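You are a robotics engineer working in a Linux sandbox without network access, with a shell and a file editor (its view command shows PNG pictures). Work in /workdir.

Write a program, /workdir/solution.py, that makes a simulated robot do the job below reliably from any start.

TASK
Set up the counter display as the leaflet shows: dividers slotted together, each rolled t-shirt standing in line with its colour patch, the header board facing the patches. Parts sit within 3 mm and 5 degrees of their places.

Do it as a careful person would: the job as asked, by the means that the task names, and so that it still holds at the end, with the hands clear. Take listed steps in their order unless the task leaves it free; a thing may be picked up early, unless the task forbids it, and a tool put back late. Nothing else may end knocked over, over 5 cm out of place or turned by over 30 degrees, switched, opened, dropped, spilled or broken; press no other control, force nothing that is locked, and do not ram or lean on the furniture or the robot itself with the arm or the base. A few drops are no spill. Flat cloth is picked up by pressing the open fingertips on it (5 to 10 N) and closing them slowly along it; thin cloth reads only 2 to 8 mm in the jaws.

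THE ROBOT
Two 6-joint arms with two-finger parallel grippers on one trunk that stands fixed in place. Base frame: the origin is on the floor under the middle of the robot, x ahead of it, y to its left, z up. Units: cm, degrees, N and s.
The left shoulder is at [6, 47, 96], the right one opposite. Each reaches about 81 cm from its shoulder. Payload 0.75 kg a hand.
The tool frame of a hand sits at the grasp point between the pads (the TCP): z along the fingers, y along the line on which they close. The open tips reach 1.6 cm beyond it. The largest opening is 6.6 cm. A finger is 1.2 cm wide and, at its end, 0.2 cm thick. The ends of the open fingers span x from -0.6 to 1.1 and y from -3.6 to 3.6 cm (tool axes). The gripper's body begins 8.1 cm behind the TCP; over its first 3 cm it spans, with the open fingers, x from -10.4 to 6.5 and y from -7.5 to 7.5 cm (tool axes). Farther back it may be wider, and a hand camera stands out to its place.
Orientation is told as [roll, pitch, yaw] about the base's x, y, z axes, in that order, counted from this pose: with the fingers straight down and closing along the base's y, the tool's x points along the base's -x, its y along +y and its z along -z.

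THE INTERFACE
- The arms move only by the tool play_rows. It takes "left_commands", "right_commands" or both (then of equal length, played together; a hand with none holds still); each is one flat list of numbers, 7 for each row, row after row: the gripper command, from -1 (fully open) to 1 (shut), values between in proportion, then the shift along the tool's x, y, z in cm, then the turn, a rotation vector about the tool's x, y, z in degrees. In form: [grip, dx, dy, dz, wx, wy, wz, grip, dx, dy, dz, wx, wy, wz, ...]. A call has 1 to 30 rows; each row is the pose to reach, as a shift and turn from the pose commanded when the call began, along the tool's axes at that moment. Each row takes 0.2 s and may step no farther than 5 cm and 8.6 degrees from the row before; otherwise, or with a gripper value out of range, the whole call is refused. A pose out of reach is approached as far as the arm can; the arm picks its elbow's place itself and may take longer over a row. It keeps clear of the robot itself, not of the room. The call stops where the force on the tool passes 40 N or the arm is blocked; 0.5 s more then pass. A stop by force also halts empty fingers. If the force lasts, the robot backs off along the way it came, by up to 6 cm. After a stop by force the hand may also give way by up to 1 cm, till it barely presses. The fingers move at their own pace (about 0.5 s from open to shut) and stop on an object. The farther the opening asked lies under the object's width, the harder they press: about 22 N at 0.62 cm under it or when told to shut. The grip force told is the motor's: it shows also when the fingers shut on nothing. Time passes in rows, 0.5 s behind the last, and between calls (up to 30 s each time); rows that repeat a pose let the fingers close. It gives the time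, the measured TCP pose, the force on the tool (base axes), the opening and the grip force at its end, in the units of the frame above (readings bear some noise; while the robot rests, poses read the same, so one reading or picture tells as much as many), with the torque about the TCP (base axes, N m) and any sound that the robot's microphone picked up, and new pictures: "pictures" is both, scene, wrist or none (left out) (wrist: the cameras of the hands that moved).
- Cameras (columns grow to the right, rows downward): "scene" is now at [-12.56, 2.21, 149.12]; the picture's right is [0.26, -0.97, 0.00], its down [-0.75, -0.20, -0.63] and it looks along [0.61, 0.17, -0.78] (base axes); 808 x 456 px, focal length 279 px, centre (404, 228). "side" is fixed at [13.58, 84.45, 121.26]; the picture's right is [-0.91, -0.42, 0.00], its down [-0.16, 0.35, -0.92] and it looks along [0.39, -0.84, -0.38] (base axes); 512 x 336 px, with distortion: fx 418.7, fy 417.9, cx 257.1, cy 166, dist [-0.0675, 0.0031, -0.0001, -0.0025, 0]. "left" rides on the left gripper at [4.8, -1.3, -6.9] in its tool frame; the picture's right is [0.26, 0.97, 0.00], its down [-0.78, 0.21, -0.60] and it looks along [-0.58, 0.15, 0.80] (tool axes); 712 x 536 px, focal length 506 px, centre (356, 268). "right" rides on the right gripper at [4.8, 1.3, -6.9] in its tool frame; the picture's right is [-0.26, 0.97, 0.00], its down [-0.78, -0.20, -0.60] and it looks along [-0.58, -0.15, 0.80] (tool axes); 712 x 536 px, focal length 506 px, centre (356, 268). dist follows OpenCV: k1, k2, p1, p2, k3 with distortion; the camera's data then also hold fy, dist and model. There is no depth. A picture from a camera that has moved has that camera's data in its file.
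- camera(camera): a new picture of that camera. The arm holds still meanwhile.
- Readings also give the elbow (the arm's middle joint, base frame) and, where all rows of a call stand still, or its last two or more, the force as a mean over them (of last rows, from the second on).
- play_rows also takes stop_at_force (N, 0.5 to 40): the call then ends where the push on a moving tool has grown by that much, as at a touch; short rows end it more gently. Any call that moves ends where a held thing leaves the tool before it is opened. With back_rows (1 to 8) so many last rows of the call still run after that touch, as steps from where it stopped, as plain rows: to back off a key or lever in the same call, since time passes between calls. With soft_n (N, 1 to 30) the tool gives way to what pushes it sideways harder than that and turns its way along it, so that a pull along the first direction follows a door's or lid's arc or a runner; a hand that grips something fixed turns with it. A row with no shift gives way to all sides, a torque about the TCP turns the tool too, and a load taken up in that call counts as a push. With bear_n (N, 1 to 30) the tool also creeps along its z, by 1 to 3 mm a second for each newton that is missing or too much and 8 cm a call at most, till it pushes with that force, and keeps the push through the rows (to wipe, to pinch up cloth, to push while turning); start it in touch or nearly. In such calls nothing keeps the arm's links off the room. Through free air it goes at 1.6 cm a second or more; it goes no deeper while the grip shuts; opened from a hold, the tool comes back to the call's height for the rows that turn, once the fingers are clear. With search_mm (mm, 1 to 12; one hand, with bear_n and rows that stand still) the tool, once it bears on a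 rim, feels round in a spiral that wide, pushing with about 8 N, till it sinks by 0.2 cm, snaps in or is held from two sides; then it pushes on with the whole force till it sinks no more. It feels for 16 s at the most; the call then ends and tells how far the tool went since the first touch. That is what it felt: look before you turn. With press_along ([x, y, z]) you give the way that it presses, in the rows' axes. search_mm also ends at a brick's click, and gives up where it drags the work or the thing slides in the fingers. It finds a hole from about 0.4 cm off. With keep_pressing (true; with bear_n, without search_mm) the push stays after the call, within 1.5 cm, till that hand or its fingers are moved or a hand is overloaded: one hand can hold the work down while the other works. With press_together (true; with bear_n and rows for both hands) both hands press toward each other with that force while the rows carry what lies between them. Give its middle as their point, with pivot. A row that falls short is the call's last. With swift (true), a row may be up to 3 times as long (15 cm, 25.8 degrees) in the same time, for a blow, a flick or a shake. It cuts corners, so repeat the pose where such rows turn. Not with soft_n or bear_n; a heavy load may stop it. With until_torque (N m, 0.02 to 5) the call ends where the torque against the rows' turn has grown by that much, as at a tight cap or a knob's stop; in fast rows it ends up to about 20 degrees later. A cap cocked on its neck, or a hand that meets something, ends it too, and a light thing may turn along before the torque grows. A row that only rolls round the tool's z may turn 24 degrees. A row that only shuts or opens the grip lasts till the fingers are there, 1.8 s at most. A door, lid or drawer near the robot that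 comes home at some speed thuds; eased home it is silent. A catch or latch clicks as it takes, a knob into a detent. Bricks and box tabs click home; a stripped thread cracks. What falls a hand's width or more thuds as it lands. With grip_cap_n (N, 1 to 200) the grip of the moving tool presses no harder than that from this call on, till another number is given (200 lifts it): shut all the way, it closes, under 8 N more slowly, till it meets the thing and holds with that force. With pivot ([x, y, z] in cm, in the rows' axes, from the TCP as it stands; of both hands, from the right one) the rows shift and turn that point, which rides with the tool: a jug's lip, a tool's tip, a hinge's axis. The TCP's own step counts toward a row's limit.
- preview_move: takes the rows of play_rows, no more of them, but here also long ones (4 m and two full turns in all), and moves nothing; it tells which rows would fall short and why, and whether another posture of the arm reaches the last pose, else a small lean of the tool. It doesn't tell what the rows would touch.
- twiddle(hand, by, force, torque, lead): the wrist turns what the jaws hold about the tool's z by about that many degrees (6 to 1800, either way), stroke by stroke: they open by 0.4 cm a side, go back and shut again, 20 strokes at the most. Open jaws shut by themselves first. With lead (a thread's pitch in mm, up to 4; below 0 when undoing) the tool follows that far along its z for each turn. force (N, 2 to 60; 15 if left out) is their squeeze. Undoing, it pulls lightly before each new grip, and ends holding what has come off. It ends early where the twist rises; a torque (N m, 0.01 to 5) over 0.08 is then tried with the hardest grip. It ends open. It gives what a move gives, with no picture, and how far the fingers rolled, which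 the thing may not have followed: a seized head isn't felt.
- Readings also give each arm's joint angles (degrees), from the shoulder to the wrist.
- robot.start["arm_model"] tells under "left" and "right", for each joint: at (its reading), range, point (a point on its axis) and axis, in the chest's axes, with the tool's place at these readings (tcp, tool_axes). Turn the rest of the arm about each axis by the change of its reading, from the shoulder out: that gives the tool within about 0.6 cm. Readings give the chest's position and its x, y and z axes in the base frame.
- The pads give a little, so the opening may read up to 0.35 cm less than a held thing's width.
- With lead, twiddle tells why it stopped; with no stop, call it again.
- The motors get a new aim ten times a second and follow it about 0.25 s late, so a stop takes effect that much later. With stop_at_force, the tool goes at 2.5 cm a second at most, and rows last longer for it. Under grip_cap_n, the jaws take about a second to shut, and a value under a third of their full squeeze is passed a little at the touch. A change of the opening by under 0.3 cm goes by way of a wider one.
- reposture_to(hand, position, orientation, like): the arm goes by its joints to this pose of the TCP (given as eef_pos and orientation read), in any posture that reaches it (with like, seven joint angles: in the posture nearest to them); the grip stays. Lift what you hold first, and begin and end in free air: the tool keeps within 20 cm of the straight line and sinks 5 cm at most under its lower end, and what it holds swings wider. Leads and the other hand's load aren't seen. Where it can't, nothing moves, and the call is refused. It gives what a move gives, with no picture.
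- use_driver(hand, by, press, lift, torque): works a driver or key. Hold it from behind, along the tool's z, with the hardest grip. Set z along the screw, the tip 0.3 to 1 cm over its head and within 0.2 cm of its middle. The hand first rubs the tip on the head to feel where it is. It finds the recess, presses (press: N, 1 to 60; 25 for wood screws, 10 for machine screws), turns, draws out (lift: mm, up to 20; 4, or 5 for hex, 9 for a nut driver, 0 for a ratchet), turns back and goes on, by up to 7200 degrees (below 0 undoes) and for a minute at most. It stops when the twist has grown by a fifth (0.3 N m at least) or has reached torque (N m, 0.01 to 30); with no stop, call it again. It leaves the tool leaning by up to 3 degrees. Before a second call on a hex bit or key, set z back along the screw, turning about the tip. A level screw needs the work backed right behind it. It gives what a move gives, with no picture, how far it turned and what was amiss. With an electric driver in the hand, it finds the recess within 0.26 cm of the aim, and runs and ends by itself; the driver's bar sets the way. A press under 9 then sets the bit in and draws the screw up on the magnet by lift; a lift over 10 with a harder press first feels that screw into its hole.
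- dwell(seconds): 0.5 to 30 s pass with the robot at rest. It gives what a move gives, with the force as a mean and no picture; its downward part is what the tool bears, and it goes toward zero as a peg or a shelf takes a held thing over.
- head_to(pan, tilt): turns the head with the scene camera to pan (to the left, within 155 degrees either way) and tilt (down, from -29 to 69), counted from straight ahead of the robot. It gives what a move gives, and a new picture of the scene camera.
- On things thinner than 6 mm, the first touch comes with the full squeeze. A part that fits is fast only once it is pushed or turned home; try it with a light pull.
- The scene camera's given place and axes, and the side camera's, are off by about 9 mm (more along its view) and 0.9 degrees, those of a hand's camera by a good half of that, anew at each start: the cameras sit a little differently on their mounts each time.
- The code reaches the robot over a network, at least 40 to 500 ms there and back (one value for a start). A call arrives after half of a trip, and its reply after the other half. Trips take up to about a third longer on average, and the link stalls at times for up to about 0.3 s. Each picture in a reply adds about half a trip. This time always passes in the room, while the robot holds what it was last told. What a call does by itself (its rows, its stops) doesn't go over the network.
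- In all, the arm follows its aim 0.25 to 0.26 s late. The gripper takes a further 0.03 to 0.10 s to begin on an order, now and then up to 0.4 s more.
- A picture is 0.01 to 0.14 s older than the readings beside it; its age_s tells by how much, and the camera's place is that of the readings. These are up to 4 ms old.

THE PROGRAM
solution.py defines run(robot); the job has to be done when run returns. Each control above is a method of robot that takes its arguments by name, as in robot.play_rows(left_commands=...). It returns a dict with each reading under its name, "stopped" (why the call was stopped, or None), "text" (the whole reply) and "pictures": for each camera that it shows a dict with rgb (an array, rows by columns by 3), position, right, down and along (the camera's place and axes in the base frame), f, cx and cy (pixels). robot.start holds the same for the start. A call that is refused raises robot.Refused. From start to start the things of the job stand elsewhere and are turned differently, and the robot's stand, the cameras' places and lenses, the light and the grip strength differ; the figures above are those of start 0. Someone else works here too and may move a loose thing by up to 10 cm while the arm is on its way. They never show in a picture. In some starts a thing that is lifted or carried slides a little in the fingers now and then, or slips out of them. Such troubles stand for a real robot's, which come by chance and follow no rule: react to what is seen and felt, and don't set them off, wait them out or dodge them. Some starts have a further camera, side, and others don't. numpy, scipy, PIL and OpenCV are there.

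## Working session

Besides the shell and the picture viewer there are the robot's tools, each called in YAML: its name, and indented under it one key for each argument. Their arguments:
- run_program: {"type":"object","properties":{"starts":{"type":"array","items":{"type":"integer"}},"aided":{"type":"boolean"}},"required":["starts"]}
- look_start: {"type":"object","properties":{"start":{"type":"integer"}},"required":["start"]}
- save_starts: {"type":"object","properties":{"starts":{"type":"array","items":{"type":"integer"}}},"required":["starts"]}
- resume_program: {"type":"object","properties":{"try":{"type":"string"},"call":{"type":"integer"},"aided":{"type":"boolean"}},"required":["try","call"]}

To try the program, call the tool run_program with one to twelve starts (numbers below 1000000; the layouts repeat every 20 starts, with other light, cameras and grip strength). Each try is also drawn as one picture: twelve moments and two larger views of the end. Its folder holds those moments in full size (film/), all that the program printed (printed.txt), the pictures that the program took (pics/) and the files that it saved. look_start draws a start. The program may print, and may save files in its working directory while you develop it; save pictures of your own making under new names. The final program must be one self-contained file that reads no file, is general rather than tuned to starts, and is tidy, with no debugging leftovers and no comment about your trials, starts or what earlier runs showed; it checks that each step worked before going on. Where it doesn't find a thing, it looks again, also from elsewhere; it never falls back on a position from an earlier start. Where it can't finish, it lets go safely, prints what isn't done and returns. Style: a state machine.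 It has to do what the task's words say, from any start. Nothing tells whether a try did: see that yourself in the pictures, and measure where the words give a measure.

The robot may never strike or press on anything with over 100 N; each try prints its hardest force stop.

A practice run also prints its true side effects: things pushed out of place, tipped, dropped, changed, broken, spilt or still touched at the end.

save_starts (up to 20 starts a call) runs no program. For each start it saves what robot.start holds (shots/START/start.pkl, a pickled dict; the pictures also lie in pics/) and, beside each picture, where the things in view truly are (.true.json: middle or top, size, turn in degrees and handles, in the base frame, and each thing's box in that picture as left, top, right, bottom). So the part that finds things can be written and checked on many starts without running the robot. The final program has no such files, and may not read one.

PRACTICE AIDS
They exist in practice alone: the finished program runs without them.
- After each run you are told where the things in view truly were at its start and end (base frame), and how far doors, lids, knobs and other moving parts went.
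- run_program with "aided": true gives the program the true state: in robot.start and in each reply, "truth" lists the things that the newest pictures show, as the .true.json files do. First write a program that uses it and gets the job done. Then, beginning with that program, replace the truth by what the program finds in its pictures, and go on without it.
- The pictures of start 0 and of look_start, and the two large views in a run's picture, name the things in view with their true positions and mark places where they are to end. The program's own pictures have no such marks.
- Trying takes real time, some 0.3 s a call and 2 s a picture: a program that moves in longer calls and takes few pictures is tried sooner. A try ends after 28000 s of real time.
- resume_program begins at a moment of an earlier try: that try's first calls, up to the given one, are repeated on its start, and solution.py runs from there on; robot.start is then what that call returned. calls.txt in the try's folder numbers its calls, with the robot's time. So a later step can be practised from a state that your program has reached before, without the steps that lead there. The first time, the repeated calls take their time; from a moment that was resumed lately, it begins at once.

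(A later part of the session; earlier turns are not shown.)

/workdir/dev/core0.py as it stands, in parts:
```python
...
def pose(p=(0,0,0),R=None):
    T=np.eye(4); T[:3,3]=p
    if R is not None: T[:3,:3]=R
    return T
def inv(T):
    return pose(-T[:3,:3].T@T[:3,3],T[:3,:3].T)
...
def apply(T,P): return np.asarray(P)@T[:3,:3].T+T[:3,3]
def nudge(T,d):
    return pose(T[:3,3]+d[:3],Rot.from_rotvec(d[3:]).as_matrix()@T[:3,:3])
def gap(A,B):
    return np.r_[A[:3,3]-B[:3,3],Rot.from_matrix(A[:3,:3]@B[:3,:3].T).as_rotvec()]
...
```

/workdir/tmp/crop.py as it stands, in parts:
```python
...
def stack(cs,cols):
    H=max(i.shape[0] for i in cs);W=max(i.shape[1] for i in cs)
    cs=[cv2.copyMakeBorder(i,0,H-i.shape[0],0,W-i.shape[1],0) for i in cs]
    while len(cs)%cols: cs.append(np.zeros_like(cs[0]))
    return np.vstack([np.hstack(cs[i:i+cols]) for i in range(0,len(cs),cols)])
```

run_program:
  starts: [2,6]

```text
start 2: the program ran to its end; ended at 216 s after 155 calls; force stops 0; side effects: none; picture: runs/005_start2/film.png
truly, at the start (base frame, cm): long divider middle [43.7, 33.0, 78.0], turned -90.0 degrees; long divider middle [59.3, 33.0, 78.0], turned -90.0 degrees; short divider middle [38.5, 33.0, 78.0], turned -90.0 degrees; short divider middle [48.9, 33.0, 78.0], turned -90.0 degrees; short divider middle [54.1, 33.0, 78.0], turned -90.0 degrees; header board middle [64.5, 33.0, 83.4], turned -90.0 degrees; rolled pink t-shirt middle [61.5, -29.1, 79.7], turned -115.0 degrees; rolled pink t-shirt middle [61.5, -13.5, 79.7], turned -90.0 degrees; rolled pink t-shirt middle [61.5, -21.3, 79.7], turned -65.0 degrees; rolled yellow t-shirt middle [61.5, -36.9, 79.7], turned -40.0 degrees; rolled yellow t-shirt middle [41.5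, -13.5, 79.7], turned -140.0 degrees; rolled yellow t-shirt middle [51.5, -29.1, 79.7], turned -115.0 degrees; rolled green t-shirt middle [41.5, -36.9, 79.7], turned -90.0 degrees; rolled green t-shirt middle [41.5, -29.1, 79.7], turned -65.0 degrees; rolled green t-shirt middle [51.5, -36.9, 79.7], turned -40.0 degrees; rolled blue t-shirt middle [41.5, -21.3, 79.7], turned -140.0 degrees
truly, at the end (base frame, cm): long divider middle [43.7, 33.0, 78.0], turned -90.0 degrees; long divider middle [59.3, 33.0, 78.0], turned -90.0 degrees; short divider middle [38.5, 33.0, 78.0], turned -90.0 degrees; short divider middle [48.9, 33.0, 78.0], turned -90.0 degrees; short divider middle [54.1, 33.0, 78.0], turned -90.0 degrees; header board middle [64.5, 33.0, 83.4], turned -90.0 degrees; rolled pink t-shirt middle [61.5, -29.1, 79.7], turned -115.0 degrees; rolled pink t-shirt middle [61.5, -13.5, 79.7], turned -90.0 degrees; rolled pink t-shirt middle [61.5, -21.3, 79.7], turned -65.0 degrees; rolled yellow t-shirt middle [61.5, -36.9, 79.7], turned -40.0 degrees; rolled yellow t-shirt middle [41.5, -13.5, 79.7], turned -140.0 degrees; rolled yellow t-shirt middle [51.5, -29.1, 79.7], turned -115.0 degrees; rolled green t-shirt middle [41.5, -36.9, 79.7], turned -90.0 degrees; rolled green t-shirt middle [41.5, -29.1, 79.7], turned -65.0 degrees; rolled green t-shirt middle [51.5, -36.9, 79.7], turned -40.0 degrees; rolled blue t-shirt middle [41.5, -21.3, 79.7], turned -140.0 degrees
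right -> [ 30 -35 105] got [30.31, -34.87, 104.83] [0.3, -0.4, 0.1] F [2.6, 0.7, 1.6] None [26.4, -16.7, 0.0, 109.9, 0.1, 86.4, 26.2]
left -> [48 12 97] got [47.66, 11.98, 97.11] [-0.4, -15.1, -89.5] F [-3.8, 2.8, -1.1] None [35.5, 33.0, 0.0, 59.9, 12.6, 78.6, -55.7]
{'stopped': None, 'text': 'left hand would fall short: row 2 (row 2: the arm is stretched; short by 22.1 cm and 0.0 degrees; no clear posture reaches the last pose from here)', 'left hand would fall short': 'row 2 (row 2: the arm is stretched; short by 22.1 cm and 0.0 degrees; no clear posture reaches the last pose from here)', 'pictures': {}}
time_s: 7.4
left_eef_pos: [49.79, 8.36, 92.78]
left_orientation: [-1.1, -14.0, -90.0]
left_contact_force: [-3.9, 3.4, -1.0]
left_torque: [-0.01, 0.02, -0.02]
left_width: 6.6
left_grip_force: 0.1
left_joint angles: [37.4, 45.7, 0.0, 45.3, 11.9, 81.5, -53.8]
left_elbow: [26.41, 31.4, 112.7]
right_eef_pos: [30.23, -34.96, 104.8]
right_orientation: [0.3, -0.3, 0.2]
right_contact_force: [1.2, 1.2, 0.6]
right_torque: [0.01, -0.03, -0.04]
right_width: 6.6
right_grip_force: 0.1
right_joint angles: [26.3, -16.9, 0.0, 110.1, 0.2, 86.5, 26.1]
right_elbow: [3.31, -48.32, 126.42]
chest position: [-0.02, -0.01, 96.0]
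chest axes: [[1.0, 0.0, 0.0], [0.0, 1.0, 0.0], [0.0, 0.0, 1.0]]
head pan, tilt: [-2.4, 41.3]
time_s: 215.4
left_eef_pos: [49.77, 8.47, 92.91]
left_orientation: [-1.1, -14.1, -89.9]
left_contact_force: [-2.8, 2.9, -1.4]
left_mean force: [-3.88, 3.08, -0.7]
left_torque: [-0.05, -0.03, -0.02]
left_width: 6.6
left_grip_force: 0.1
left_joint angles: [37.3, 45.4, 0.0, 45.6, 11.9, 81.4, -53.7]
left_elbow: [26.29, 31.5, 112.79]
right_eef_pos: [30.05, -35.17, 104.87]
right_orientation: [0.4, -0.3, 0.1]
right_contact_force: [-0.3, 0.6, -0.1]
right_mean force: [0.03, 0.15, 0.04]
right_torque: [0.0, 0.02, -0.01]
right_width: 6.6
right_grip_force: 0.1
right_joint angles: [26.0, -17.4, 0.0, 110.4, 0.2, 86.6, 25.8]
right_elbow: [3.1, -48.39, 126.39]
chest position: [-0.02, -0.01, 96.0]
chest axes: [[1.0, 0.0, 0.0], [0.0, 1.0, 0.0], [0.0, 0.0, 1.0]]
head pan, tilt: [-2.4, 41.3]

start 6: the program ran to its end; ended at 179 s after 155 calls; force stops 0; side effects: none; picture: runs/005_start6/film.png
truly, at the start (base frame, cm): long divider middle [43.7, 33.0, 78.0], turned -90.0 degrees; long divider middle [59.3, 33.0, 78.0], turned -90.0 degrees; short divider middle [38.5, 33.0, 78.0], turned -90.0 degrees; short divider middle [48.9, 33.0, 78.0], turned -90.0 degrees; short divider middle [54.1, 33.0, 78.0], turned -90.0 degrees; header board middle [64.5, 33.0, 83.4], turned -90.0 degrees; rolled pink t-shirt middle [61.5, -29.1, 79.7], turned -115.0 degrees; rolled pink t-shirt middle [61.5, -13.5, 79.7], turned -90.0 degrees; rolled pink t-shirt middle [61.5, -21.3, 79.7], turned -65.0 degrees; rolled yellow t-shirt middle [61.5, -36.9, 79.7], turned -40.0 degrees; rolled yellow t-shirt middle [41.5, -13.5, 79.7], turned -140.0 degrees; rolled yellow t-shirt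 middle [51.5, -29.1, 79.7], turned -115.0 degrees; rolled green t-shirt middle [41.5, -36.9, 79.7], turned -90.0 degrees; rolled green t-shirt middle [41.5, -29.1, 79.7], turned -65.0 degrees; rolled green t-shirt middle [51.5, -36.9, 79.7], turned -40.0 degrees; rolled blue t-shirt middle [41.5, -21.3, 79.7], turned -140.0 degrees
truly, at the end (base frame, cm): long divider middle [43.7, 33.0, 78.0], turned -90.0 degrees; long divider middle [59.3, 33.0, 78.0], turned -90.0 degrees; short divider middle [38.5, 33.0, 78.0], turned -90.0 degrees; short divider middle [48.9, 33.0, 78.0], turned -90.0 degrees; short divider middle [54.1, 33.0, 78.0], turned -90.0 degrees; header board middle [64.5, 33.0, 83.4], turned -90.0 degrees; rolled pink t-shirt middle [61.5, -29.1, 79.7], turned -115.0 degrees; rolled pink t-shirt middle [61.5, -13.5, 79.7], turned -90.0 degrees; rolled pink t-shirt middle [61.5, -21.3, 79.7], turned -65.0 degrees; rolled yellow t-shirt middle [61.5, -36.9, 79.7], turned -40.0 degrees; rolled yellow t-shirt middle [41.5, -13.5, 79.7], turned -140.0 degrees; rolled yellow t-shirt middle [51.5, -29.1, 79.7], turned -115.0 degrees; rolled green t-shirt middle [41.5, -36.9, 79.7], turned -90.0 degrees; rolled green t-shirt middle [41.5, -29.1, 79.7], turned -65.0 degrees; rolled green t-shirt middle [51.5, -36.9, 79.7], turned -40.0 degrees; rolled blue t-shirt middle [41.5, -21.3, 79.7], turned -140.0 degrees
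right -> [ 30 -35 105] got [29.99, -34.62, 105.1] [0.3, 0.0, -0.3] F [1.8, 0.8, 0.9] None [27.1, -16.9, 0.0, 109.4, 0.3, 87.3, 27.3]
left -> [48 12 97] got [47.66, 11.99, 97.0] [-0.7, -14.8, -89.6] F [-3.7, 2.4, -1.4] None [35.5, 33.4, 0.0, 59.3, 12.6, 79.3, -55.7]
{'stopped': None, 'text': 'left hand would fall short: row 2 (row 2: the arm is stretched; short by 22.0 cm and 0.0 degrees; no clear posture reaches the last pose from here)', 'left hand would fall short': 'row 2 (row 2: the arm is stretched; short by 22.0 cm and 0.0 degrees; no clear posture reaches the last pose from here)', 'pictures': {}}
time_s: 7.0
left_eef_pos: [49.7, 8.37, 92.84]
left_orientation: [-1.4, -14.1, -89.9]
left_contact_force: [-4.0, 3.0, -0.8]
left_torque: [-0.01, 0.01, -0.01]
left_width: 6.6
left_grip_force: 0.0
left_joint angles: [37.4, 45.7, 0.0, 45.2, 12.2, 81.8, -53.8]
left_elbow: [26.42, 31.4, 112.71]
right_eef_pos: [29.91, -34.74, 105.08]
right_orientation: [0.3, 0.1, -0.3]
right_contact_force: [2.1, 0.5, 0.7]
right_torque: [-0.03, -0.04, -0.04]
right_width: 6.6
right_grip_force: 0.1
right_joint angles: [26.9, -17.0, 0.0, 109.7, 0.3, 87.4, 27.1]
right_elbow: [3.2, -48.39, 126.41]
chest position: [0.0, 0.0, 95.98]
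chest axes: [[1.0, 0.0, 0.0], [0.0, 1.0, 0.0], [0.0, 0.0, 1.0]]
head pan, tilt: [4.2, 41.8]
time_s: 179.1
left_eef_pos: [49.66, 8.31, 92.85]
left_orientation: [-1.2, -14.2, -89.7]
left_contact_force: [-2.7, 2.4, -0.8]
left_mean force: [-3.26, 2.54, -0.33]
left_torque: [-0.02, 0.03, -0.05]
left_width: 6.6
left_grip_force: 0.1
left_joint angles: [37.5, 45.4, 0.0, 45.8, 12.0, 81.2, -53.4]
left_elbow: [26.31, 31.5, 112.78]
right_eef_pos: [29.79, -34.89, 105.15]
right_orientation: [0.4, 0.0, -0.3]
right_contact_force: [0.1, 0.1, 0.0]
right_mean force: [-0.04, 0.18, -0.07]
right_torque: [0.02, -0.02, 0.01]
right_width: 6.6
right_grip_force: 0.1
right_joint angles: [26.7, -17.5, 0.0, 110.0, 0.4, 87.4, 26.9]
right_elbow: [2.99, -48.51, 126.41]
chest position: [0.0, 0.0, 95.98]
chest axes: [[1.0, 0.0, 0.0], [0.0, 1.0, 0.0], [0.0, 0.0, 1.0]]
head pan, tilt: [4.2, 41.8]
```

```bash
cd /workdir; cat > dev/kin0.py <<'E'
import sys,pickle; sys.path[:0]=['dev','tmp']
from core0 import *
np.set_printoptions(precision=2,suppress=True,linewidth=220)
R0=np.diag([-1.,1,-1])
def rpy(a): return Rot.from_euler('xyz',a,degrees=True).as_matrix()@R0
class Kin:
    def __init__(s,m):
        J=[0,1,3,4,5,6]; s.at=np.radians(np.array(m['at'])[J]); s.ax=np.array(m['axis'])[J]; s.ax/=np.linalg.norm(s.ax,axis=1)[:,None]; s.pt=np.array(m['point'])[J]+[0,0,96]
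        s.T=pose(np.array(m['tcp'])+[0,0,96],Rot.from_matrix(np.array(m['tool_axes']).T).as_matrix())
    def fk(s,q):
        T=np.eye(4); ax=[];pt=[]
        for j in range(6):
            a=T[:3,:3]@s.ax[j]; p=apply(T,s.pt[j]); ax.append(a);pt.append(p)
            R=Rot.from_rotvec(a*(q[j]-s.at[j])).as_matrix(); T=pose(p-R@p,R)@T
        return T@s.T,np.array(ax),np.array(pt)
    def ik(s,G,q):
        q=q.copy()
        for i in range(20):
            T,ax,pt=s.fk(q); J=np.vstack([np.cross(ax,T[:3,3]-pt).T,ax.T]); d=gap(G,T)
            q+=np.linalg.solve(J,d)
            if np.abs(d).max()<1e-5: break
        return q,J
E
cat > dev/t7.py <<'E'
from kin0 import *
s=int(sys.argv[1])
st=pickle.load(open(f'shots/{s}/start.pkl','rb')); K=Kin(st['arm_model']['left'])
L=pickle.load(open(f'runs/005_start{s}/log.pkl','rb')); C=None
for n,e in enumerate(L):
    if e[0]=='rep': C=pose(e[2],rpy(e[3])); row=np.zeros(7)
    elif C is not None:
        row=np.array(e[2][-1]); C=C@pose(row[1:4],Rot.from_rotvec(row[4:],degrees=True).as_matrix())
    if C is None: continue
    r=e[4]; T=pose(r['left_eef_pos'],rpy(r['left_orientation'])); q0=np.radians(np.array(r['left_joint angles'])[[0,1,3,4,5,6]])
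    q,J=K.ik(T,q0); qc,_=K.ik(C,q0); F=np.r_[r['left_contact_force'],np.array(r['left_torque'])*100]
    if int(sys.argv[2])<=n<int(sys.argv[3]): print(n,r['time_s'],row[1:],'err',gap(T,C)[:3],'q',np.degrees(q)[:3],'lag',np.degrees(qc-q),'tau',(J.T@F/100)[:3])
E
cd dev/..; python3 dev/t7.py 2 0 78 | awk 'NR<6||NR%2==0'; python3 dev/t7.py 2 113 136
```

```text
2 7.4 [0. 0. 0. 0. 0. 0.] err [-0.21  0.36 -1.22] q [37.43 45.72 45.28] lag [ 0.13 -0.43 -1.37  0.08  0.26  0.47] tau [0.04 0.76 1.36]
3 8.5 [0. 0. 0. 0. 0. 0.] err [-0.16  0.33 -1.21] q [37.42 45.94 44.86] lag [ 0.14 -0.65 -0.95  0.07  0.03  0.54] tau [1.08 0.69 1.5 ]
4 9.6 [0. 0. 0. 0. 0. 0.] err [-0.15  0.34 -1.19] q [37.41 45.94 44.81] lag [ 0.15 -0.65 -0.9   0.07 -0.01  0.54] tau [-0.38  0.54  1.13]
5 10.8 [0.2 0.  0.  0.  0.  0. ] err [-0.14  0.14 -1.14] q [37.43 45.9  44.9 ] lag [-0.03 -1.01 -0.14  0.17 -0.29  0.27] tau [ 0.33 -0.86 -0.88]
6 12.1 [0.2 0.  0.  0.  0.  0. ] err [-0.22 -0.02 -1.41] q [37.47 45.9  45.48] lag [-0.23 -1.41  0.11  0.26 -0.34 -0.1 ] tau [-0.12 -0.63 -0.96]
7 13.2 [0.2 0.  0.  0.  0.  0. ] err [-0.3  -0.06 -1.87] q [37.39 45.85 46.53] lag [-0.3  -1.75 -0.14  0.24 -0.11 -0.06] tau [-0.14 -0.49 -1.06]
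9 15.5 [0.2 0.  0.  0.  0.  0. ] err [-0.3  -0.04 -2.41] q [37.08 45.74 47.91] lag [-0.32 -2.37  0.02  0.36 -0.17 -0.22] tau [-0.63 -0.76 -1.66]
11 17.7 [-0.2 -0.  -0.   0.   0.   0. ] err [-0.38  0.16 -2.35] q [36.96 45.18 48.84] lag [-0.2  -1.8  -0.9   0.32  0.14  0.08] tau [-0.23  0.25 -0.02]
13 19.9 [-0.2 -0.  -0.   0.   0.   0. ] err [-0.21  0.42 -1.71] q [36.96 45.22 47.38] lag [ 0.12 -1.11 -0.99  0.26 -0.06  0.49] tau [0.14 1.04 1.29]
15 22.2 [-0.2 -0.  -0.   0.   0.   0. ] err [ 0.01  0.52 -1.14] q [37.04 45.64 45.36] lag [ 0.36 -0.76 -0.6   0.16 -0.26  0.49] tau [-0.06  0.6   1.19]
17 24.4 [-0.2 -0.  -0.   0.   0.   0. ] err [-0.04  0.54 -1.2 ] q [37.35 46.31 44.04] lag [ 0.37 -0.61 -0.99  0.09 -0.09  0.46] tau [-0.11  0.8   1.21]
19 26.6 [-0.2 -0.  -0.   0.   0.   0. ] err [ 0.05  0.59 -1.21] q [37.59 47.2  42.18] lag [ 0.44 -0.62 -0.97  0.14 -0.03  0.53] tau [0.26 0.65 1.28]
21 28.9 [-0.2 -0.  -0.   0.   0.   0. ] err [ 0.01  0.52 -1.19] q [37.98 48.17 40.13] lag [ 0.36 -0.65 -0.87  0.13 -0.1   0.53] tau [0.1  0.82 1.42]
23 31.3 [0.2 0.  0.  0.  0.  0. ] err [-0.01  0.26 -1.13] q [38.2  48.56 39.31] lag [ 0.14 -1.04 -0.05  0.15 -0.35  0.24] tau [-0.23 -1.01 -0.78]
25 33.6 [0.2 0.  0.  0.  0.  0. ] err [-0.22  0.05 -2.01] q [38.18 48.48 41.26] lag [-0.15 -1.9  -0.04  0.18 -0.25 -0.19] tau [-0.26 -0.83 -1.46]
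27 35.9 [0.2 0.  0.  0.  0.  0. ] err [-0.36 -0.04 -2.45] q [38.06 47.88 43.39] lag [-0.35 -2.18 -0.35  0.31  0.01 -0.19] tau [-0.65 -0.65 -1.48]
29 38.2 [0.  0.2 0.  0.  0.  0. ] err [-0.55  0.1  -2.42] q [37.81 47.52 44.09] lag [-0.37 -1.67 -1.21  0.36  0.1  -0.25] tau [0.07 0.72 0.77]
31 40.5 [0.  0.2 0.  0.  0.  0. ] err [-0.5   0.07 -1.4 ] q [37.55 47.63 42.  ] lag [-0.37 -0.61 -1.31  0.38  0.12 -0.22] tau [0.47 0.52 1.1 ]
33 42.6 [0.  0.2 0.  0.  0.  0. ] err [-0.44  0.06 -1.28] q [37.27 48.87 39.47] lag [-0.33 -0.59 -1.13  0.36  0.05 -0.21] tau [0.48 0.97 1.52]
35 44.8 [-0.  -0.2 -0.   0.   0.   0. ] err [-0.29 -0.01 -1.24] q [37.24 49.24 38.7 ] lag [-0.31 -0.96 -0.36  0.4  -0.14 -0.17] tau [0.07 0.04 0.01]
37 47.1 [-0.  -0.2 -0.   0.   0.   0. ] err [-0.15  0.21 -2.3 ] q [37.21 49.01 41.1 ] lag [-0.02 -1.99 -0.4   0.3  -0.01 -0.08] tau [-0.82 -0.76 -1.61]
39 49.3 [-0.  -0.2 -0.   0.   0.   0. ] err [ 0.    0.41 -2.4 ] q [37.21 47.97 43.23] lag [ 0.22 -2.12 -0.35  0.3  -0.08 -0.04] tau [-0.27 -0.58 -1.55]
41 51.5 [-0.  -0.2 -0.   0.   0.   0. ] err [ 0.13  0.38 -2.43] q [37.43 47.2  44.73] lag [ 0.26 -2.45  0.18  0.36 -0.21 -0.05] tau [-0.36 -0.38 -1.47]
43 53.8 [-0.  -0.2 -0.   0.   0.   0. ] err [ 0.16  0.4  -2.35] q [37.61 46.31 46.24] lag [ 0.33 -2.6   0.59  0.26 -0.6   0.17] tau [-0.26  0.   -1.3 ]
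45 56.0 [-0.  -0.2 -0.   0.   0.   0. ] err [ 0.06  0.48 -2.26] q [37.88 44.8  48.85] lag [ 0.31 -2.09 -0.21  0.31 -0.23  0.2 ] tau [-0.34 -0.16 -1.16]
47 58.2 [0.  0.2 0.  0.  0.  0. ] err [-0.19  0.37 -2.23] q [38.13 44.45 49.45] lag [ 0.07 -1.73 -0.81  0.3   0.02  0.21] tau [0.71 0.48 0.26]
49 60.5 [0.  0.2 0.  0.  0.  0. ] err [-0.43  0.2  -1.63] q [38.13 44.5  48.26] lag [-0.19 -0.79 -1.43  0.25  0.28  0.11] tau [-0.44  0.9   1.34]
51 62.7 [0.  0.2 0.  0.  0.  0. ] err [-0.53 -0.03 -1.16] q [38.12 45.33 45.86] lag [-0.44 -0.58 -0.95  0.29 -0.05  0.02] tau [0.06 0.98 1.5 ]
53 64.9 [0.  0.  0.2 0.  0.  0. ] err [-0.4   0.08 -1.17] q [37.85 46.13 44.76] lag [-0.25 -0.74 -0.66  0.24 -0.25 -0.01] tau [0.35 0.85 1.38]
55 67.2 [0.  0.  0.2 0.  0.  0. ] err [-0.26  0.07 -1.01] q [37.88 46.49 44.55] lag [-0.2  -0.89 -0.11  0.3  -0.43 -0.14] tau [-0.19  0.32  0.69]
57 69.5 [0.  0.  0.2 0.  0.  0. ] err [-0.1   0.1  -0.86] q [37.85 46.66 44.71] lag [-0.08 -0.83  0.05  0.31 -0.29 -0.07] tau [ 0.36 -0.7  -0.53]
59 71.8 [-0.  -0.  -0.2  0.   0.   0. ] err [-0.09  0.08 -0.95] q [37.86 46.55 45.11] lag [-0.09 -0.73 -0.34  0.29  0.14 -0.12] tau [ 0.12 -0.61 -0.25]
61 74.1 [-0.  -0.  -0.2  0.   0.   0. ] err [-0.26  0.11 -1.43] q [37.86 46.58 45.16] lag [-0.18 -0.98 -0.72  0.3   0.14 -0.08] tau [0.39 0.45 0.33]
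63 76.4 [-0.  -0.  -0.2  0.   0.   0. ] err [-0.39  0.1  -1.8 ] q [37.86 46.6  45.04] lag [-0.26 -1.21 -0.94  0.3   0.11 -0.07] tau [-0.07  0.27  0.61]
65 78.6 [-0.  -0.  -0.2  0.   0.   0. ] err [-0.47  0.08 -2.14] q [37.83 46.66 44.82] lag [-0.31 -1.48 -1.1   0.27  0.14  0.06] tau [0.88 0.55 0.62]
67 80.7 [-0.  -0.  -0.2  0.   0.   0. ] err [-0.59  0.08 -2.43] q [37.8  46.53 44.86] lag [-0.37 -1.53 -1.53  0.25  0.27  0.1 ] tau [0.28 0.95 0.7 ]
69 83.0 [-0.  -0.  -0.2  0.   0.   0. ] err [-0.45  0.14 -2.57] q [37.6  46.7  44.06] lag [-0.25 -1.87 -1.13  0.27  0.08  0.1 ] tau [0.08 0.94 0.7 ]
71 85.2 [0.  0.  0.2 0.  0.  0. ] err [-0.37  0.09 -2.21] q [37.56 46.53 43.71] lag [-0.22 -1.71 -0.79  0.21 -0.03  0.15] tau [-0.13  0.4  -0.  ]
73 87.4 [0.  0.  0.2 0.  0.  0. ] err [-0.21  0.08 -1.75] q [37.56 46.6  43.48] lag [-0.13 -1.6  -0.15  0.21 -0.28  0.09] tau [ 0.15  0.2  -0.3 ]
75 89.6 [0.  0.  0.2 0.  0.  0. ] err [-0.13  0.15 -1.45] q [37.56 46.45 43.96] lag [-0.04 -1.26 -0.24  0.24 -0.16  0.03] tau [-0.48 -0.73 -1.02]
77 91.9 [0.  0.  0.  0.7 0.  0. ] err [-0.39  0.24 -1.34] q [37.59 46.47 44.06] lag [-0.18 -0.5  -1.42  0.41  0.16 -0.05] tau [0.38 0.62 1.33]
113 132.6 [ 0.  0. -3.  0.  0.  0.] err [-0.56 -0.06 -2.88] q [37.36 46.14 41.99] lag [-0.44 -2.   -1.52  0.17  0.29 -0.25] tau [-0.03  0.64  0.24]
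114 133.7 [0. 0. 3. 0. 0. 0.] err [ 0.04  0.35 -0.95] q [37.32 46.02 44.22] lag [ 0.24 -0.74 -0.31  0.18 -0.18 -0.46] tau [-0.22 -0.6  -0.54]
115 134.7 [3. 0. 0. 0. 0. 0.] err [-0.12  0.1  -2.09] q [35.27 42.47 54.3 ] lag [-0.16 -2.31  0.45  0.55 -0.47 -0.7 ] tau [-0.33 -0.72 -1.57]
116 135.9 [-3.  0.  0.  0.  0.  0.] err [-0.34  0.34 -1.11] q [37.52 45.45 45.57] lag [ 0.04 -0.17 -1.65  0.05  0.25  0.2 ] tau [0.16 0.4  1.26]
117 137.1 [0. 3. 0. 0. 0. 0.] err [-0.37  0.03 -1.53] q [36.   59.52 19.35] lag [-0.25 -1.32 -0.16  0.22 -0.59 -0.14] tau [-0.47  0.07  0.51]
118 138.3 [ 0. -3.  0.  0.  0.  0.] err [ 0.07 -0.04 -2.11] q [37.6  48.04 42.59] lag [-0.04 -2.76  1.32  0.18 -0.63 -0.18] tau [ 0.47 -0.59 -1.43]
119 139.8 [ 0.  0. -3.  0.  0.  0.] err [-0.39 -0.02 -2.86] q [37.23 46.53 41.22] lag [-0.31 -2.39 -0.75  0.19 -0.09  0.09] tau [0.06 0.48 0.31]
120 141.3 [0. 0. 3. 0. 0. 0.] err [ 0.19  0.4  -0.98] q [37.2  46.29 43.79] lag [ 0.36 -1.    0.12  0.21 -0.34 -0.19] tau [-0.29 -0.27 -0.49]
121 142.9 [3. 0. 0. 0. 0. 0.] err [-0.28  0.01 -2.31] q [35.37 42.48 54.74] lag [-0.26 -2.31  0.01  0.32 -0.17 -0.45] tau [ 0.22 -0.34 -1.48]
122 144.4 [-3.  0.  0.  0.  0.  0.] err [-0.18  0.46 -1.29] q [37.32 45.65 45.56] lag [ 0.24 -0.36 -1.64  0.02  0.39  0.43] tau [0.42 0.41 1.27]
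123 145.9 [0. 3. 0. 0. 0. 0.] err [-0.33 -0.1  -1.24] q [36.05 58.53 20.82] lag [-0.3  -0.33 -1.62  0.15  0.59  0.31] tau [ 0.04 -0.34  0.39]
124 147.4 [ 0. -3.  0.  0.  0.  0.] err [-0.06  0.43 -2.73] q [37.27 47.82 44.14] lag [ 0.28 -2.53 -0.23  0.05 -0.3   0.21] tau [-0.13 -0.78 -1.47]
125 150.3 [ 0.  0. -3.  0.  0.  0.] err [-0.5  -0.03 -2.97] q [37.25 46.27 41.94] lag [-0.33 -2.12 -1.47  0.04  0.32  0.27] tau [0.1  0.66 0.21]
126 153.2 [0. 0. 3. 0. 0. 0.] err [ 0.18  0.31 -0.73] q [37.23 46.09 43.72] lag [ 0.33 -0.8   0.19  0.07 -0.29 -0.05] tau [-0.71 -1.17 -0.88]
127 156.2 [3. 0. 0. 0. 0. 0.] err [-0.25  0.   -2.21] q [35.33 42.49 54.54] lag [-0.21 -2.33  0.22  0.23 -0.33 -0.33] tau [ 0.15 -0.4  -1.39]
128 159.1 [-3.  0.  0.  0.  0.  0.] err [-0.05  0.48 -1.21] q [37.22 45.76 45.2 ] lag [ 0.34 -0.47 -1.29  0.01  0.3   0.39] tau [0.42 0.42 1.13]
129 162.1 [0. 3. 0. 0. 0. 0.] err [-0.4   0.06 -1.24] q [35.95 57.78 22.28] lag [-0.2   0.42 -3.09  0.1   1.05  0.55] tau [0.96 1.12 1.33]
130 165.0 [ 0. -3.  0.  0.  0.  0.] err [ 0.05  0.37 -2.39] q [37.28 47.54 44.04] lag [ 0.28 -2.25 -0.13  0.11 -0.1   0.23] tau [-0.33 -0.22 -1.27]
131 168.6 [ 0.  0.  0.  0.  0. 90.] err [-0.07  0.45 -2.32] q [37.32 47.22 44.48] lag [ 0.24 -1.95 -0.53  0.21 -0.16 -0.58] tau [-0.23  0.18 -0.56]
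132 170.4 [  0.   0. -10.   0.   0.   0.] err [-0.26 -0.13 -2.24] q [35.75 46.84 26.36] lag [-0.38  0.05 -4.35  0.43  1.79  0.46] tau [-0.11  0.59  0.68]
133 172.3 [ 0.  0. 10.  0.  0.  0.] err [ 0.06  0.33 -0.5 ] q [37.31 45.6  44.19] lag [ 0.25 -0.34 -0.24  0.14 -0.23 -0.61] tau [-0.01 -0.58 -0.46]
134 175.8 [  0.   0.   0.   0.   0. -90.] err [-0.04  0.31 -1.26] q [37.37 46.09 44.68] lag [ 0.19 -0.81 -0.77  0.07  0.18  0.78] tau [-0.35  0.02 -0.2 ]
135 177.6 [10.  0.  0.  0.  0.  0.] err [-0.23  0.01 -2.06] q [28.96 34.69 71.85] lag [-0.18 -2.21 -0.04  0.18  0.14 -0.33] tau [-0.48 -0.3  -1.14]
```

```bash
cd /workdir; (cat dev/core0.py | sed -n '1,14p'; sed -n '4,$p' dev/kin0.py) > solution.py; cat >> solution.py <<'E'
import pickle,time
SH={'left':np.array([6,47,96.]),'right':np.array([6,-47,96.])}
JJ=[0,1,3,4,5,6]
def run(robot):
    rng=np.random.default_rng(int(abs(robot.start['left_eef_pos'][0])*100)); log=[]
    K={h:Kin(robot.start['arm_model'][h]) for h in SH}; C={}; Q={}; G={h:-1 for h in SH}
    home={'left':([30,33,103],[0,0,-45]),'right':([30,-33,103],[0,0,45])}
    for h in SH:
        r=robot.reposture_to(hand=h,position=home[h][0],orientation=home[h][1],like=robot.start[h+'_joint angles'])
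        C[h]=pose(home[h][0],rpy(home[h][1])); Q[h]=K[h].ik(C[h],np.radians(np.array(r[h+'_joint angles'])[JJ]))[0]
    def play(h,Ts,pic=False):
        for i in range(0,len(Ts),30):
            rows=[]
            for T in Ts[i:i+30]:
                D=inv(C[h])@T; rows+=[G[h],*D[:3,3],*Rot.from_matrix(D[:3,:3]).as_rotvec(degrees=True)]
            r=robot.play_rows(**{h+'_commands':[float(x) for x in rows]},**({'pictures':'wrist'} if pic and i+30>=len(Ts) else {})); C[h]=T
            if r['stopped']: print(r['text'])
        return r
    def line(A,B):
        d=gap(B,A); n=int(max(np.linalg.norm(d[:3])/4,np.degrees(np.linalg.norm(d[3:]))/8))+1
        return [nudge(A,d*i/n) for i in range(1,n+1)]
    def visit(h,T,pic):
        q=Q[h]
        for X in line(C[h],T): q=K[h].ik(X,q)[0]
        sg=rng.choice([-1,1],6); a=np.radians([1.5,2.3,2.3,1.5,1.5,3.])*sg
        Ts=line(C[h],K[h].fk(q-a)[0]); Ts+=Ts[-1:]*2+[K[h].fk(q-a*(1-i/6))[0] for i in range(1,7)]+[T]*3
        r=play(h,Ts,pic); Q[h]=q; log.append((h,T,q,sg,r))
    for h,s in (('left',1),('right',-1)):
        T0=C[h]
        for g in (-1,-.35,.3,1,-1):
            G[h]=g; T=pose([25,s*36,105],rpy([0,-25,s*35]))
            r=play(h,line(C[h],T)+[T]*4,True); log.append((h,T,None,None,r))
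        Q[h]=K[h].ik(T0,Q[h])[0]; play(h,line(C[h],T0))
        n=0
        while n<34:
            tgt=np.array([rng.uniform(44,56),rng.uniform(0,36) if s>0 else rng.uniform(-32,8),80])
            yaw=-s*rng.uniform(-15,105) if s>0 else rng.uniform(-15,75); tilt=rng.uniform(-15,35); R=rpy([rng.uniform(-8,8),-tilt,yaw])
            al=R@[-.58,.15*s,.8]; p=tgt-al*rng.uniform(22,42)-R@[4.8,-1.3*s,-6.9]
            w=np.linalg.norm(p-20*R[:,2]-SH[h])
            if not(92<p[2]<104 and 28<p[0]<52 and w<58.5 and w>35 and -2<p[1]*s<45): continue
            visit(h,pose(p,R),n<22); n+=1
        play(h,line(C[h],T0))
    pickle.dump((robot.start,log),open('log.pkl','wb'))
E
```

```text
(no output)
```

run_program:
  starts: [6,7,8,16]

```text
start 6: the program ran to its end; ended at 317 s after 84 calls; force stops 0; side effects: none; picture: runs/006_start6/film.png
truly, at the start (base frame, cm): long divider middle [43.7, 33.0, 78.0], turned -90.0 degrees; long divider middle [59.3, 33.0, 78.0], turned -90.0 degrees; short divider middle [38.5, 33.0, 78.0], turned -90.0 degrees; short divider middle [48.9, 33.0, 78.0], turned -90.0 degrees; short divider middle [54.1, 33.0, 78.0], turned -90.0 degrees; header board middle [64.5, 33.0, 83.4], turned -90.0 degrees; rolled pink t-shirt middle [61.5, -29.1, 79.7], turned -115.0 degrees; rolled pink t-shirt middle [61.5, -13.5, 79.7], turned -90.0 degrees; rolled pink t-shirt middle [61.5, -21.3, 79.7], turned -65.0 degrees; rolled yellow t-shirt middle [61.5, -36.9, 79.7], turned -40.0 degrees; rolled yellow t-shirt middle [41.5, -13.5, 79.7], turned -140.0 degrees; rolled yellow t-shirt middle [51.5, -29.1, 79.7], turned -115.0 degrees; rolled green t-shirt middle [41.5, -36.9, 79.7], turned -90.0 degrees; rolled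 green t-shirt middle [41.5, -29.1, 79.7], turned -65.0 degrees; rolled green t-shirt middle [51.5, -36.9, 79.7], turned -40.0 degrees; rolled blue t-shirt middle [41.5, -21.3, 79.7], turned -140.0 degrees
truly, at the end (base frame, cm): long divider middle [43.7, 33.0, 78.0], turned -90.0 degrees; long divider middle [59.3, 33.0, 78.0], turned -90.0 degrees; short divider middle [38.5, 33.0, 78.0], turned -90.0 degrees; short divider middle [48.9, 33.0, 78.0], turned -90.0 degrees; short divider middle [54.1, 33.0, 78.0], turned -90.0 degrees; header board middle [64.5, 33.0, 83.4], turned -90.0 degrees; rolled pink t-shirt middle [61.5, -29.1, 79.7], turned -115.0 degrees; rolled pink t-shirt middle [61.5, -13.5, 79.7], turned -90.0 degrees; rolled pink t-shirt middle [61.5, -21.3, 79.7], turned -65.0 degrees; rolled yellow t-shirt middle [61.5, -36.9, 79.7], turned -40.0 degrees; rolled yellow t-shirt middle [41.5, -13.5, 79.7], turned -140.0 degrees; rolled yellow t-shirt middle [51.5, -29.1, 79.7], turned -115.0 degrees; rolled green t-shirt middle [41.5, -36.9, 79.7], turned -90.0 degrees; rolled green t-shirt middle [41.5, -29.1, 79.7], turned -65.0 degrees; rolled green t-shirt middle [51.5, -36.9, 79.7], turned -40.0 degrees; rolled blue t-shirt middle [41.5, -21.3, 79.7], turned -140.0 degrees

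start 7: the program ran to its end; ended at 316 s after 84 calls; force stops 0; side effects: none; picture: runs/006_start7/film.png
truly, at the start (base frame, cm): long divider middle [43.7, 33.0, 78.0], turned -90.0 degrees; long divider middle [59.3, 33.0, 78.0], turned -90.0 degrees; short divider middle [38.5, 33.0, 78.0], turned -90.0 degrees; short divider middle [48.9, 33.0, 78.0], turned -90.0 degrees; short divider middle [54.1, 33.0, 78.0], turned -90.0 degrees; header board middle [64.5, 33.0, 83.4], turned -90.0 degrees; rolled pink t-shirt middle [61.5, -29.1, 79.7], turned -115.0 degrees; rolled pink t-shirt middle [61.5, -13.5, 79.7], turned -90.0 degrees; rolled pink t-shirt middle [61.5, -21.3, 79.7], turned -65.0 degrees; rolled yellow t-shirt middle [61.5, -36.9, 79.7], turned -40.0 degrees; rolled yellow t-shirt middle [41.5, -13.5, 79.7], turned -140.0 degrees; rolled yellow t-shirt middle [51.5, -29.1, 79.7], turned -115.0 degrees; rolled green t-shirt middle [41.5, -36.9, 79.7], turned -90.0 degrees; rolled green t-shirt middle [41.5, -29.1, 79.7], turned -65.0 degrees; rolled green t-shirt middle [51.5, -36.9, 79.7], turned -40.0 degrees; rolled blue t-shirt middle [41.5, -21.3, 79.7], turned -140.0 degrees
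truly, at the end (base frame, cm): long divider middle [43.7, 33.0, 78.0], turned -90.0 degrees; long divider middle [59.3, 33.0, 78.0], turned -90.0 degrees; short divider middle [38.5, 33.0, 78.0], turned -90.0 degrees; short divider middle [48.9, 33.0, 78.0], turned -90.0 degrees; short divider middle [54.1, 33.0, 78.0], turned -90.0 degrees; header board middle [64.5, 33.0, 83.4], turned -90.0 degrees; rolled pink t-shirt middle [61.5, -29.1, 79.7], turned -115.0 degrees; rolled pink t-shirt middle [61.5, -13.5, 79.7], turned -90.0 degrees; rolled pink t-shirt middle [61.5, -21.3, 79.7], turned -65.0 degrees; rolled yellow t-shirt middle [61.5, -36.9, 79.7], turned -40.0 degrees; rolled yellow t-shirt middle [41.5, -13.5, 79.7], turned -140.0 degrees; rolled yellow t-shirt middle [51.5, -29.1, 79.7], turned -115.0 degrees; rolled green t-shirt middle [41.5, -36.9, 79.7], turned -90.0 degrees; rolled green t-shirt middle [41.5, -29.1, 79.7], turned -65.0 degrees; rolled green t-shirt middle [51.5, -36.9, 79.7], turned -40.0 degrees; rolled blue t-shirt middle [41.5, -21.3, 79.7], turned -140.0 degrees

start 8: the program ran to its end; ended at 312 s after 84 calls; force stops 0; side effects: none; picture: runs/006_start8/film.png
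truly, at the start (base frame, cm): long divider middle [43.7, 33.0, 78.0], turned -90.0 degrees; long divider middle [59.3, 33.0, 78.0], turned -90.0 degrees; short divider middle [38.5, 33.0, 78.0], turned -90.0 degrees; short divider middle [48.9, 33.0, 78.0], turned -90.0 degrees; short divider middle [54.1, 33.0, 78.0], turned -90.0 degrees; header board middle [64.5, 33.0, 83.4], turned -90.0 degrees; rolled pink t-shirt middle [61.5, -29.1, 79.7], turned -115.0 degrees; rolled pink t-shirt middle [61.5, -13.5, 79.7], turned -90.0 degrees; rolled pink t-shirt middle [61.5, -21.3, 79.7], turned -65.0 degrees; rolled yellow t-shirt middle [61.5, -36.9, 79.7], turned -40.0 degrees; rolled yellow t-shirt middle [41.5, -13.5, 79.7], turned -140.0 degrees; rolled yellow t-shirt middle [51.5, -29.1, 79.7], turned -115.0 degrees; rolled green t-shirt middle [41.5, -36.9, 79.7], turned -90.0 degrees; rolled green t-shirt middle [41.5, -29.1, 79.7], turned -65.0 degrees; rolled green t-shirt middle [51.5, -36.9, 79.7], turned -40.0 degrees; rolled blue t-shirt middle [41.5, -21.3, 79.7], turned -140.0 degrees
truly, at the end (base frame, cm): long divider middle [43.7, 33.0, 78.0], turned -90.0 degrees; long divider middle [59.3, 33.0, 78.0], turned -90.0 degrees; short divider middle [38.5, 33.0, 78.0], turned -90.0 degrees; short divider middle [48.9, 33.0, 78.0], turned -90.0 degrees; short divider middle [54.1, 33.0, 78.0], turned -90.0 degrees; header board middle [64.5, 33.0, 83.4], turned -90.0 degrees; rolled pink t-shirt middle [61.5, -29.1, 79.7], turned -115.0 degrees; rolled pink t-shirt middle [61.5, -13.5, 79.7], turned -90.0 degrees; rolled pink t-shirt middle [61.5, -21.3, 79.7], turned -65.0 degrees; rolled yellow t-shirt middle [61.5, -36.9, 79.7], turned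 -40.0 degrees; rolled yellow t-shirt middle [41.5, -13.5, 79.7], turned -140.0 degrees; rolled yellow t-shirt middle [51.5, -29.1, 79.7], turned -115.0 degrees; rolled green t-shirt middle [41.5, -36.9, 79.7], turned -90.0 degrees; rolled green t-shirt middle [41.5, -29.1, 79.7], turned -65.0 degrees; rolled green t-shirt middle [51.5, -36.9, 79.7], turned -40.0 degrees; rolled blue t-shirt middle [41.5, -21.3, 79.7], turned -140.0 degrees

start 16: the program ran to its end; ended at 325 s after 84 calls; force stops 0; side effects: none; picture: runs/006_start16/film.png
truly, at the start (base frame, cm): long divider middle [43.7, 33.0, 78.0], turned -90.0 degrees; long divider middle [59.3, 33.0, 78.0], turned -90.0 degrees; short divider middle [38.5, 33.0, 78.0], turned -90.0 degrees; short divider middle [48.9, 33.0, 78.0], turned -90.0 degrees; short divider middle [54.1, 33.0, 78.0], turned -90.0 degrees; header board middle [64.5, 33.0, 83.4], turned -90.0 degrees; rolled pink t-shirt middle [61.5, -29.1, 79.7], turned -115.0 degrees; rolled pink t-shirt middle [61.5, -13.5, 79.7], turned -90.0 degrees; rolled pink t-shirt middle [61.5, -21.3, 79.7], turned -65.0 degrees; rolled yellow t-shirt middle [61.5, -36.9, 79.7], turned -40.0 degrees; rolled yellow t-shirt middle [41.5, -13.5, 79.7], turned -140.0 degrees; rolled yellow t-shirt middle [51.5, -29.1, 79.7], turned -115.0 degrees; rolled green t-shirt middle [41.5, -36.9, 79.7], turned -90.0 degrees; rolled green t-shirt middle [41.5, -29.1, 79.7], turned -65.0 degrees; rolled green t-shirt middle [51.5, -36.9, 79.7], turned -40.0 degrees; rolled blue t-shirt middle [41.5, -21.3, 79.7], turned -140.0 degrees
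truly, at the end (base frame, cm): long divider middle [43.7, 33.0, 78.0], turned -90.0 degrees; long divider middle [59.3, 33.0, 78.0], turned -90.0 degrees; short divider middle [38.5, 33.0, 78.0], turned -90.0 degrees; short divider middle [48.9, 33.0, 78.0], turned -90.0 degrees; short divider middle [54.1, 33.0, 78.0], turned -90.0 degrees; header board middle [64.5, 33.0, 83.4], turned -90.0 degrees; rolled pink t-shirt middle [61.5, -29.1, 79.7], turned -115.0 degrees; rolled pink t-shirt middle [61.5, -13.5, 79.7], turned -90.0 degrees; rolled pink t-shirt middle [61.5, -21.3, 79.7], turned -65.0 degrees; rolled yellow t-shirt middle [61.5, -36.9, 79.7], turned -40.0 degrees; rolled yellow t-shirt middle [41.5, -13.5, 79.7], turned -140.0 degrees; rolled yellow t-shirt middle [51.5, -29.1, 79.7], turned -115.0 degrees; rolled green t-shirt middle [41.5, -36.9, 79.7], turned -90.0 degrees; rolled green t-shirt middle [41.5, -29.1, 79.7], turned -65.0 degrees; rolled green t-shirt middle [51.5, -36.9, 79.7], turned -40.0 degrees; rolled blue t-shirt middle [41.5, -21.3, 79.7], turned -140.0 degrees
```

```bash
cd /workdir; ls runs; du -sh runs; df -h . | tail -1
```

```text
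002_start2
003_start2
004_start2
005_start2
005_start6
006_start16
006_start6
006_start7
006_start8
500M	runs
/dev/vda        252G  2.2G   79G   3% /
```

```bash
cd /workdir; cat > dev/t8.py <<'E'
from kin0 import *
JJ=[0,1,3,4,5,6]
def tq(T,ax,pt):
    pts=[pt[2],pt[4],T[:3,3]-12*T[:3,2],T[:3,3]-12*T[:3,2]-T[:3,0]]
    first=[2,4,6,6]
    F=np.array([[np.cross(p-pt[j],[0,0,-1])@ax[j] if j<f else 0 for p,f in zip(pts,first)] for j in range(6)])
    F[:,3]-=F[:,2]
    return F
D=[]
for s in (6,7,8,16):
    st,log=pickle.load(open(f'runs/006_start{s}/log.pkl','rb'))
    for h,C,qc,sg,r in log:
        if qc is None: continue
        K=Kin(st['arm_model'][h]); T=pose(r[h+'_eef_pos'],rpy(r[h+'_orientation'])); q,J=K.ik(T,qc); _,ax,pt=K.fk(q)
        D.append((s,h,np.degrees(qc-q),sg,tq(T,ax,pt),np.degrees(q)))
lag=np.array([d[2] for d in D]); sg=np.array([d[3] for d in D]); F=np.array([d[4] for d in D]); S=np.array([d[0]*2+(d[1]=='left') for d in D]); Q=np.array([d[5] for d in D])
np.set_printoptions(precision=4)
for j in range(6):
    X=np.c_[F[:,j],sg[:,j]]; c=np.linalg.lstsq(X,lag[:,j],rcond=1e-6)[0]; e=lag[:,j]-X@c
    g=F[:,j]@c[:4]; X2=np.c_[X,sg[:,j]*np.abs(g),np.ones(len(X))]; c2=np.linalg.lstsq(X2,lag[:,j],rcond=1e-6)[0]; e2=lag[:,j]-X2@c2
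    print(j,c,e.std().round(3),'|',c2,e2.std().round(3)); print('   per run d',np.array([(e*sg[:,j])[S==k].mean() for k in np.unique(S)]).round(2),'off',np.array([e[S==k].mean() for k in np.unique(S)]).round(2))
    if j in(1,2):
        o=3-j; print('   by other sign',[ (a,b,round(e[(sg[:,j]==a)&(sg[:,o]==b)].mean(),2),round(e[(sg[:,j]==a)&(sg[:,o]==b)].std(),2)) for a in(-1,1) for b in(-1,1)])
E
python3 dev/t8.py
```

```text
0 [0.    0.    0.    0.    0.294] 0.096 | [ 0.     -0.     -0.      0.      0.294   0.      0.0032] 0.096
   per run d [-0.05  0.02  0.02 -0.01  0.02 -0.06  0.    0.05] off [ 0.01  0.03 -0.02  0.02 -0.02 -0.01  0.01  0.  ]
1 [-0.0109 -0.0075 -0.013   0.0095  0.6292] 0.162 | [-0.014   0.0019 -0.0187  0.0069  0.1509  0.4772 -0.1073] 0.133
   per run d [-0.   -0.01 -0.    0.04 -0.03 -0.02 -0.    0.02] off [-0.04  0.01 -0.03  0.02 -0.04  0.02  0.03  0.02]
   by other sign [(-1, -1, np.float64(-0.0), np.float64(0.16)), (-1, 1, np.float64(0.0), np.float64(0.16)), (1, -1, np.float64(-0.03), np.float64(0.16)), (1, 1, np.float64(0.03), np.float64(0.17))]
2 [ 0.     -0.0135 -0.0038 -0.0369  0.3854] 0.209 | [ 0.     -0.0142 -0.0041 -0.035   0.5706 -0.3512  0.0245] 0.208
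   per run d [-0.06  0.08  0.02 -0.02 -0.02 -0.01  0.03 -0.02] off [ 0.09 -0.06  0.06 -0.05  0.06 -0.   -0.06 -0.02]
   by other sign [(-1, -1, np.float64(0.02), np.float64(0.18)), (-1, 1, np.float64(-0.02), np.float64(0.23)), (1, -1, np.float64(0.02), np.float64(0.19)), (1, 1, np.float64(-0.03), np.float64(0.22))]
3 [ 0.     -1.9963 -0.0646 -0.0315  0.1081] 0.127 | [ 0.     -1.4598 -0.0657 -0.0311  0.1026  0.1059  0.0073] 0.127
   per run d [ 0.    0.01 -0.02 -0.02  0.03 -0.01  0.01 -0.  ] off [ 0.06 -0.04  0.01 -0.03  0.01  0.05 -0.01  0.  ]
4 [ 0.     -0.     -0.0473 -0.0335  0.0831] 0.188 | [ 0.     -0.     -0.0491 -0.0216  0.1184 -0.7856 -0.0093] 0.187
   per run d [-0.04  0.01  0.01 -0.03 -0.03  0.06  0.01  0.01] off [-0.07  0.08 -0.02  0.05 -0.07 -0.02  0.02  0.02]
5 [ 0.      0.     18.2417  0.1092  0.3277] 0.192 | [ 0.     -0.     19.3337  0.0953  0.3082  1.3329  0.0005] 0.191
   per run d [-0.03 -0.02  0.04 -0.    0.01  0.02 -0.1   0.08] off [-0.02  0.01 -0.02  0.02 -0.04  0.02  0.04  0.  ]
```

```bash
cd /workdir; cat >> dev/t8.py <<'E'
E=np.zeros_like(lag); Fr=F.copy(); Fr[np.abs(Fr)<.5]=0; Fr[:,3,:2]=0; Fr[:,4,:2]=0; Fr[:,5,:3]=0
for j in range(6):
    X=np.c_[Fr[:,j],sg[:,j]]
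    if j==1: X=np.c_[X,sg[:,j]*np.abs(Fr[:,1,2])]
    c=np.linalg.lstsq(X,lag[:,j],rcond=1e-6)[0]; E[:,j]=lag[:,j]-X@c; print(j,c,E[:,j].std())
print(np.corrcoef(E.T).round(2))
out=[]
i=0
for s in (6,7,8,16):
    st,log=pickle.load(open(f'runs/006_start{s}/log.pkl','rb'))
    for h,C,qc,sg_,r in log:
        if qc is None: continue
        K=Kin(st['arm_model'][h]); q,J=K.ik(C,qc); d=J@np.radians(E[i]); i+=1; u=C[:3,3]-[6,47 if h=='left' else -47,C[2,3]]; u/=np.linalg.norm(u)
        out.append([d[:3]@u,d[:3]@np.cross([0,0,1],u),d[2]])
print(np.std(out,0))
E
python3 dev/t8.py | tail -14
python3 - <<'E'
import sys; sys.path[:0]=['dev','tmp']
import pickle; from crop import *
st,log=pickle.load(open('runs/006_start7/log.pkl','rb'))
ims=[]
for h,C,q,sg,r in log:
    if q is None:
        im=r['pictures'][h]['rgb'][:,:,::-1]; print(h,r[h+'_width'])
        ims.append(cv2.resize(cv2.rotate(((im/255.)**.6*255).astype(np.uint8),cv2.ROTATE_180),None,fx=.55,fy=.55))
cv2.imwrite('tmp/m.png',stack([ims[i] for i in (0,1,2,3,5,6,7,8)],4))
E
```

```text
   per run d [-0.03 -0.02  0.04 -0.    0.01  0.02 -0.1   0.08] off [-0.02  0.01 -0.02  0.02 -0.04  0.02  0.04  0.  ]
0 [0.    0.    0.    0.    0.294] 0.09614518851602984
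1 [-0.0098 -0.0002 -0.0207  0.0203 -0.0078  0.0151] 0.13337640024551992
2 [ 0.     -0.0133 -0.0038 -0.0459  0.3854] 0.20815219937658572
3 [ 0.     -0.     -0.0682 -0.0256  0.1089] 0.12716340776801557
4 [ 0.      0.     -0.0457 -0.0273  0.0823] 0.1894621998501907
5 [0.     0.     0.     0.     0.3275] 0.19279694513504966
[[ 1.   -0.08 -0.02 -0.53  0.03  0.61]
 [-0.08  1.   -0.82 -0.02  0.7   0.  ]
 [-0.02 -0.82  1.    0.06 -0.83 -0.01]
 [-0.53 -0.02  0.06  1.    0.01 -0.59]
 [ 0.03  0.7  -0.83  0.01  1.    0.01]
 [ 0.61  0.   -0.01 -0.59  0.01  1.  ]]
[0.0513 0.0613 0.0593]
left 6.6
left 4.5
left 2.29
left 0.0
left 6.58
right 6.6
right 4.5
right 2.29
right 0.0
right 6.58
```

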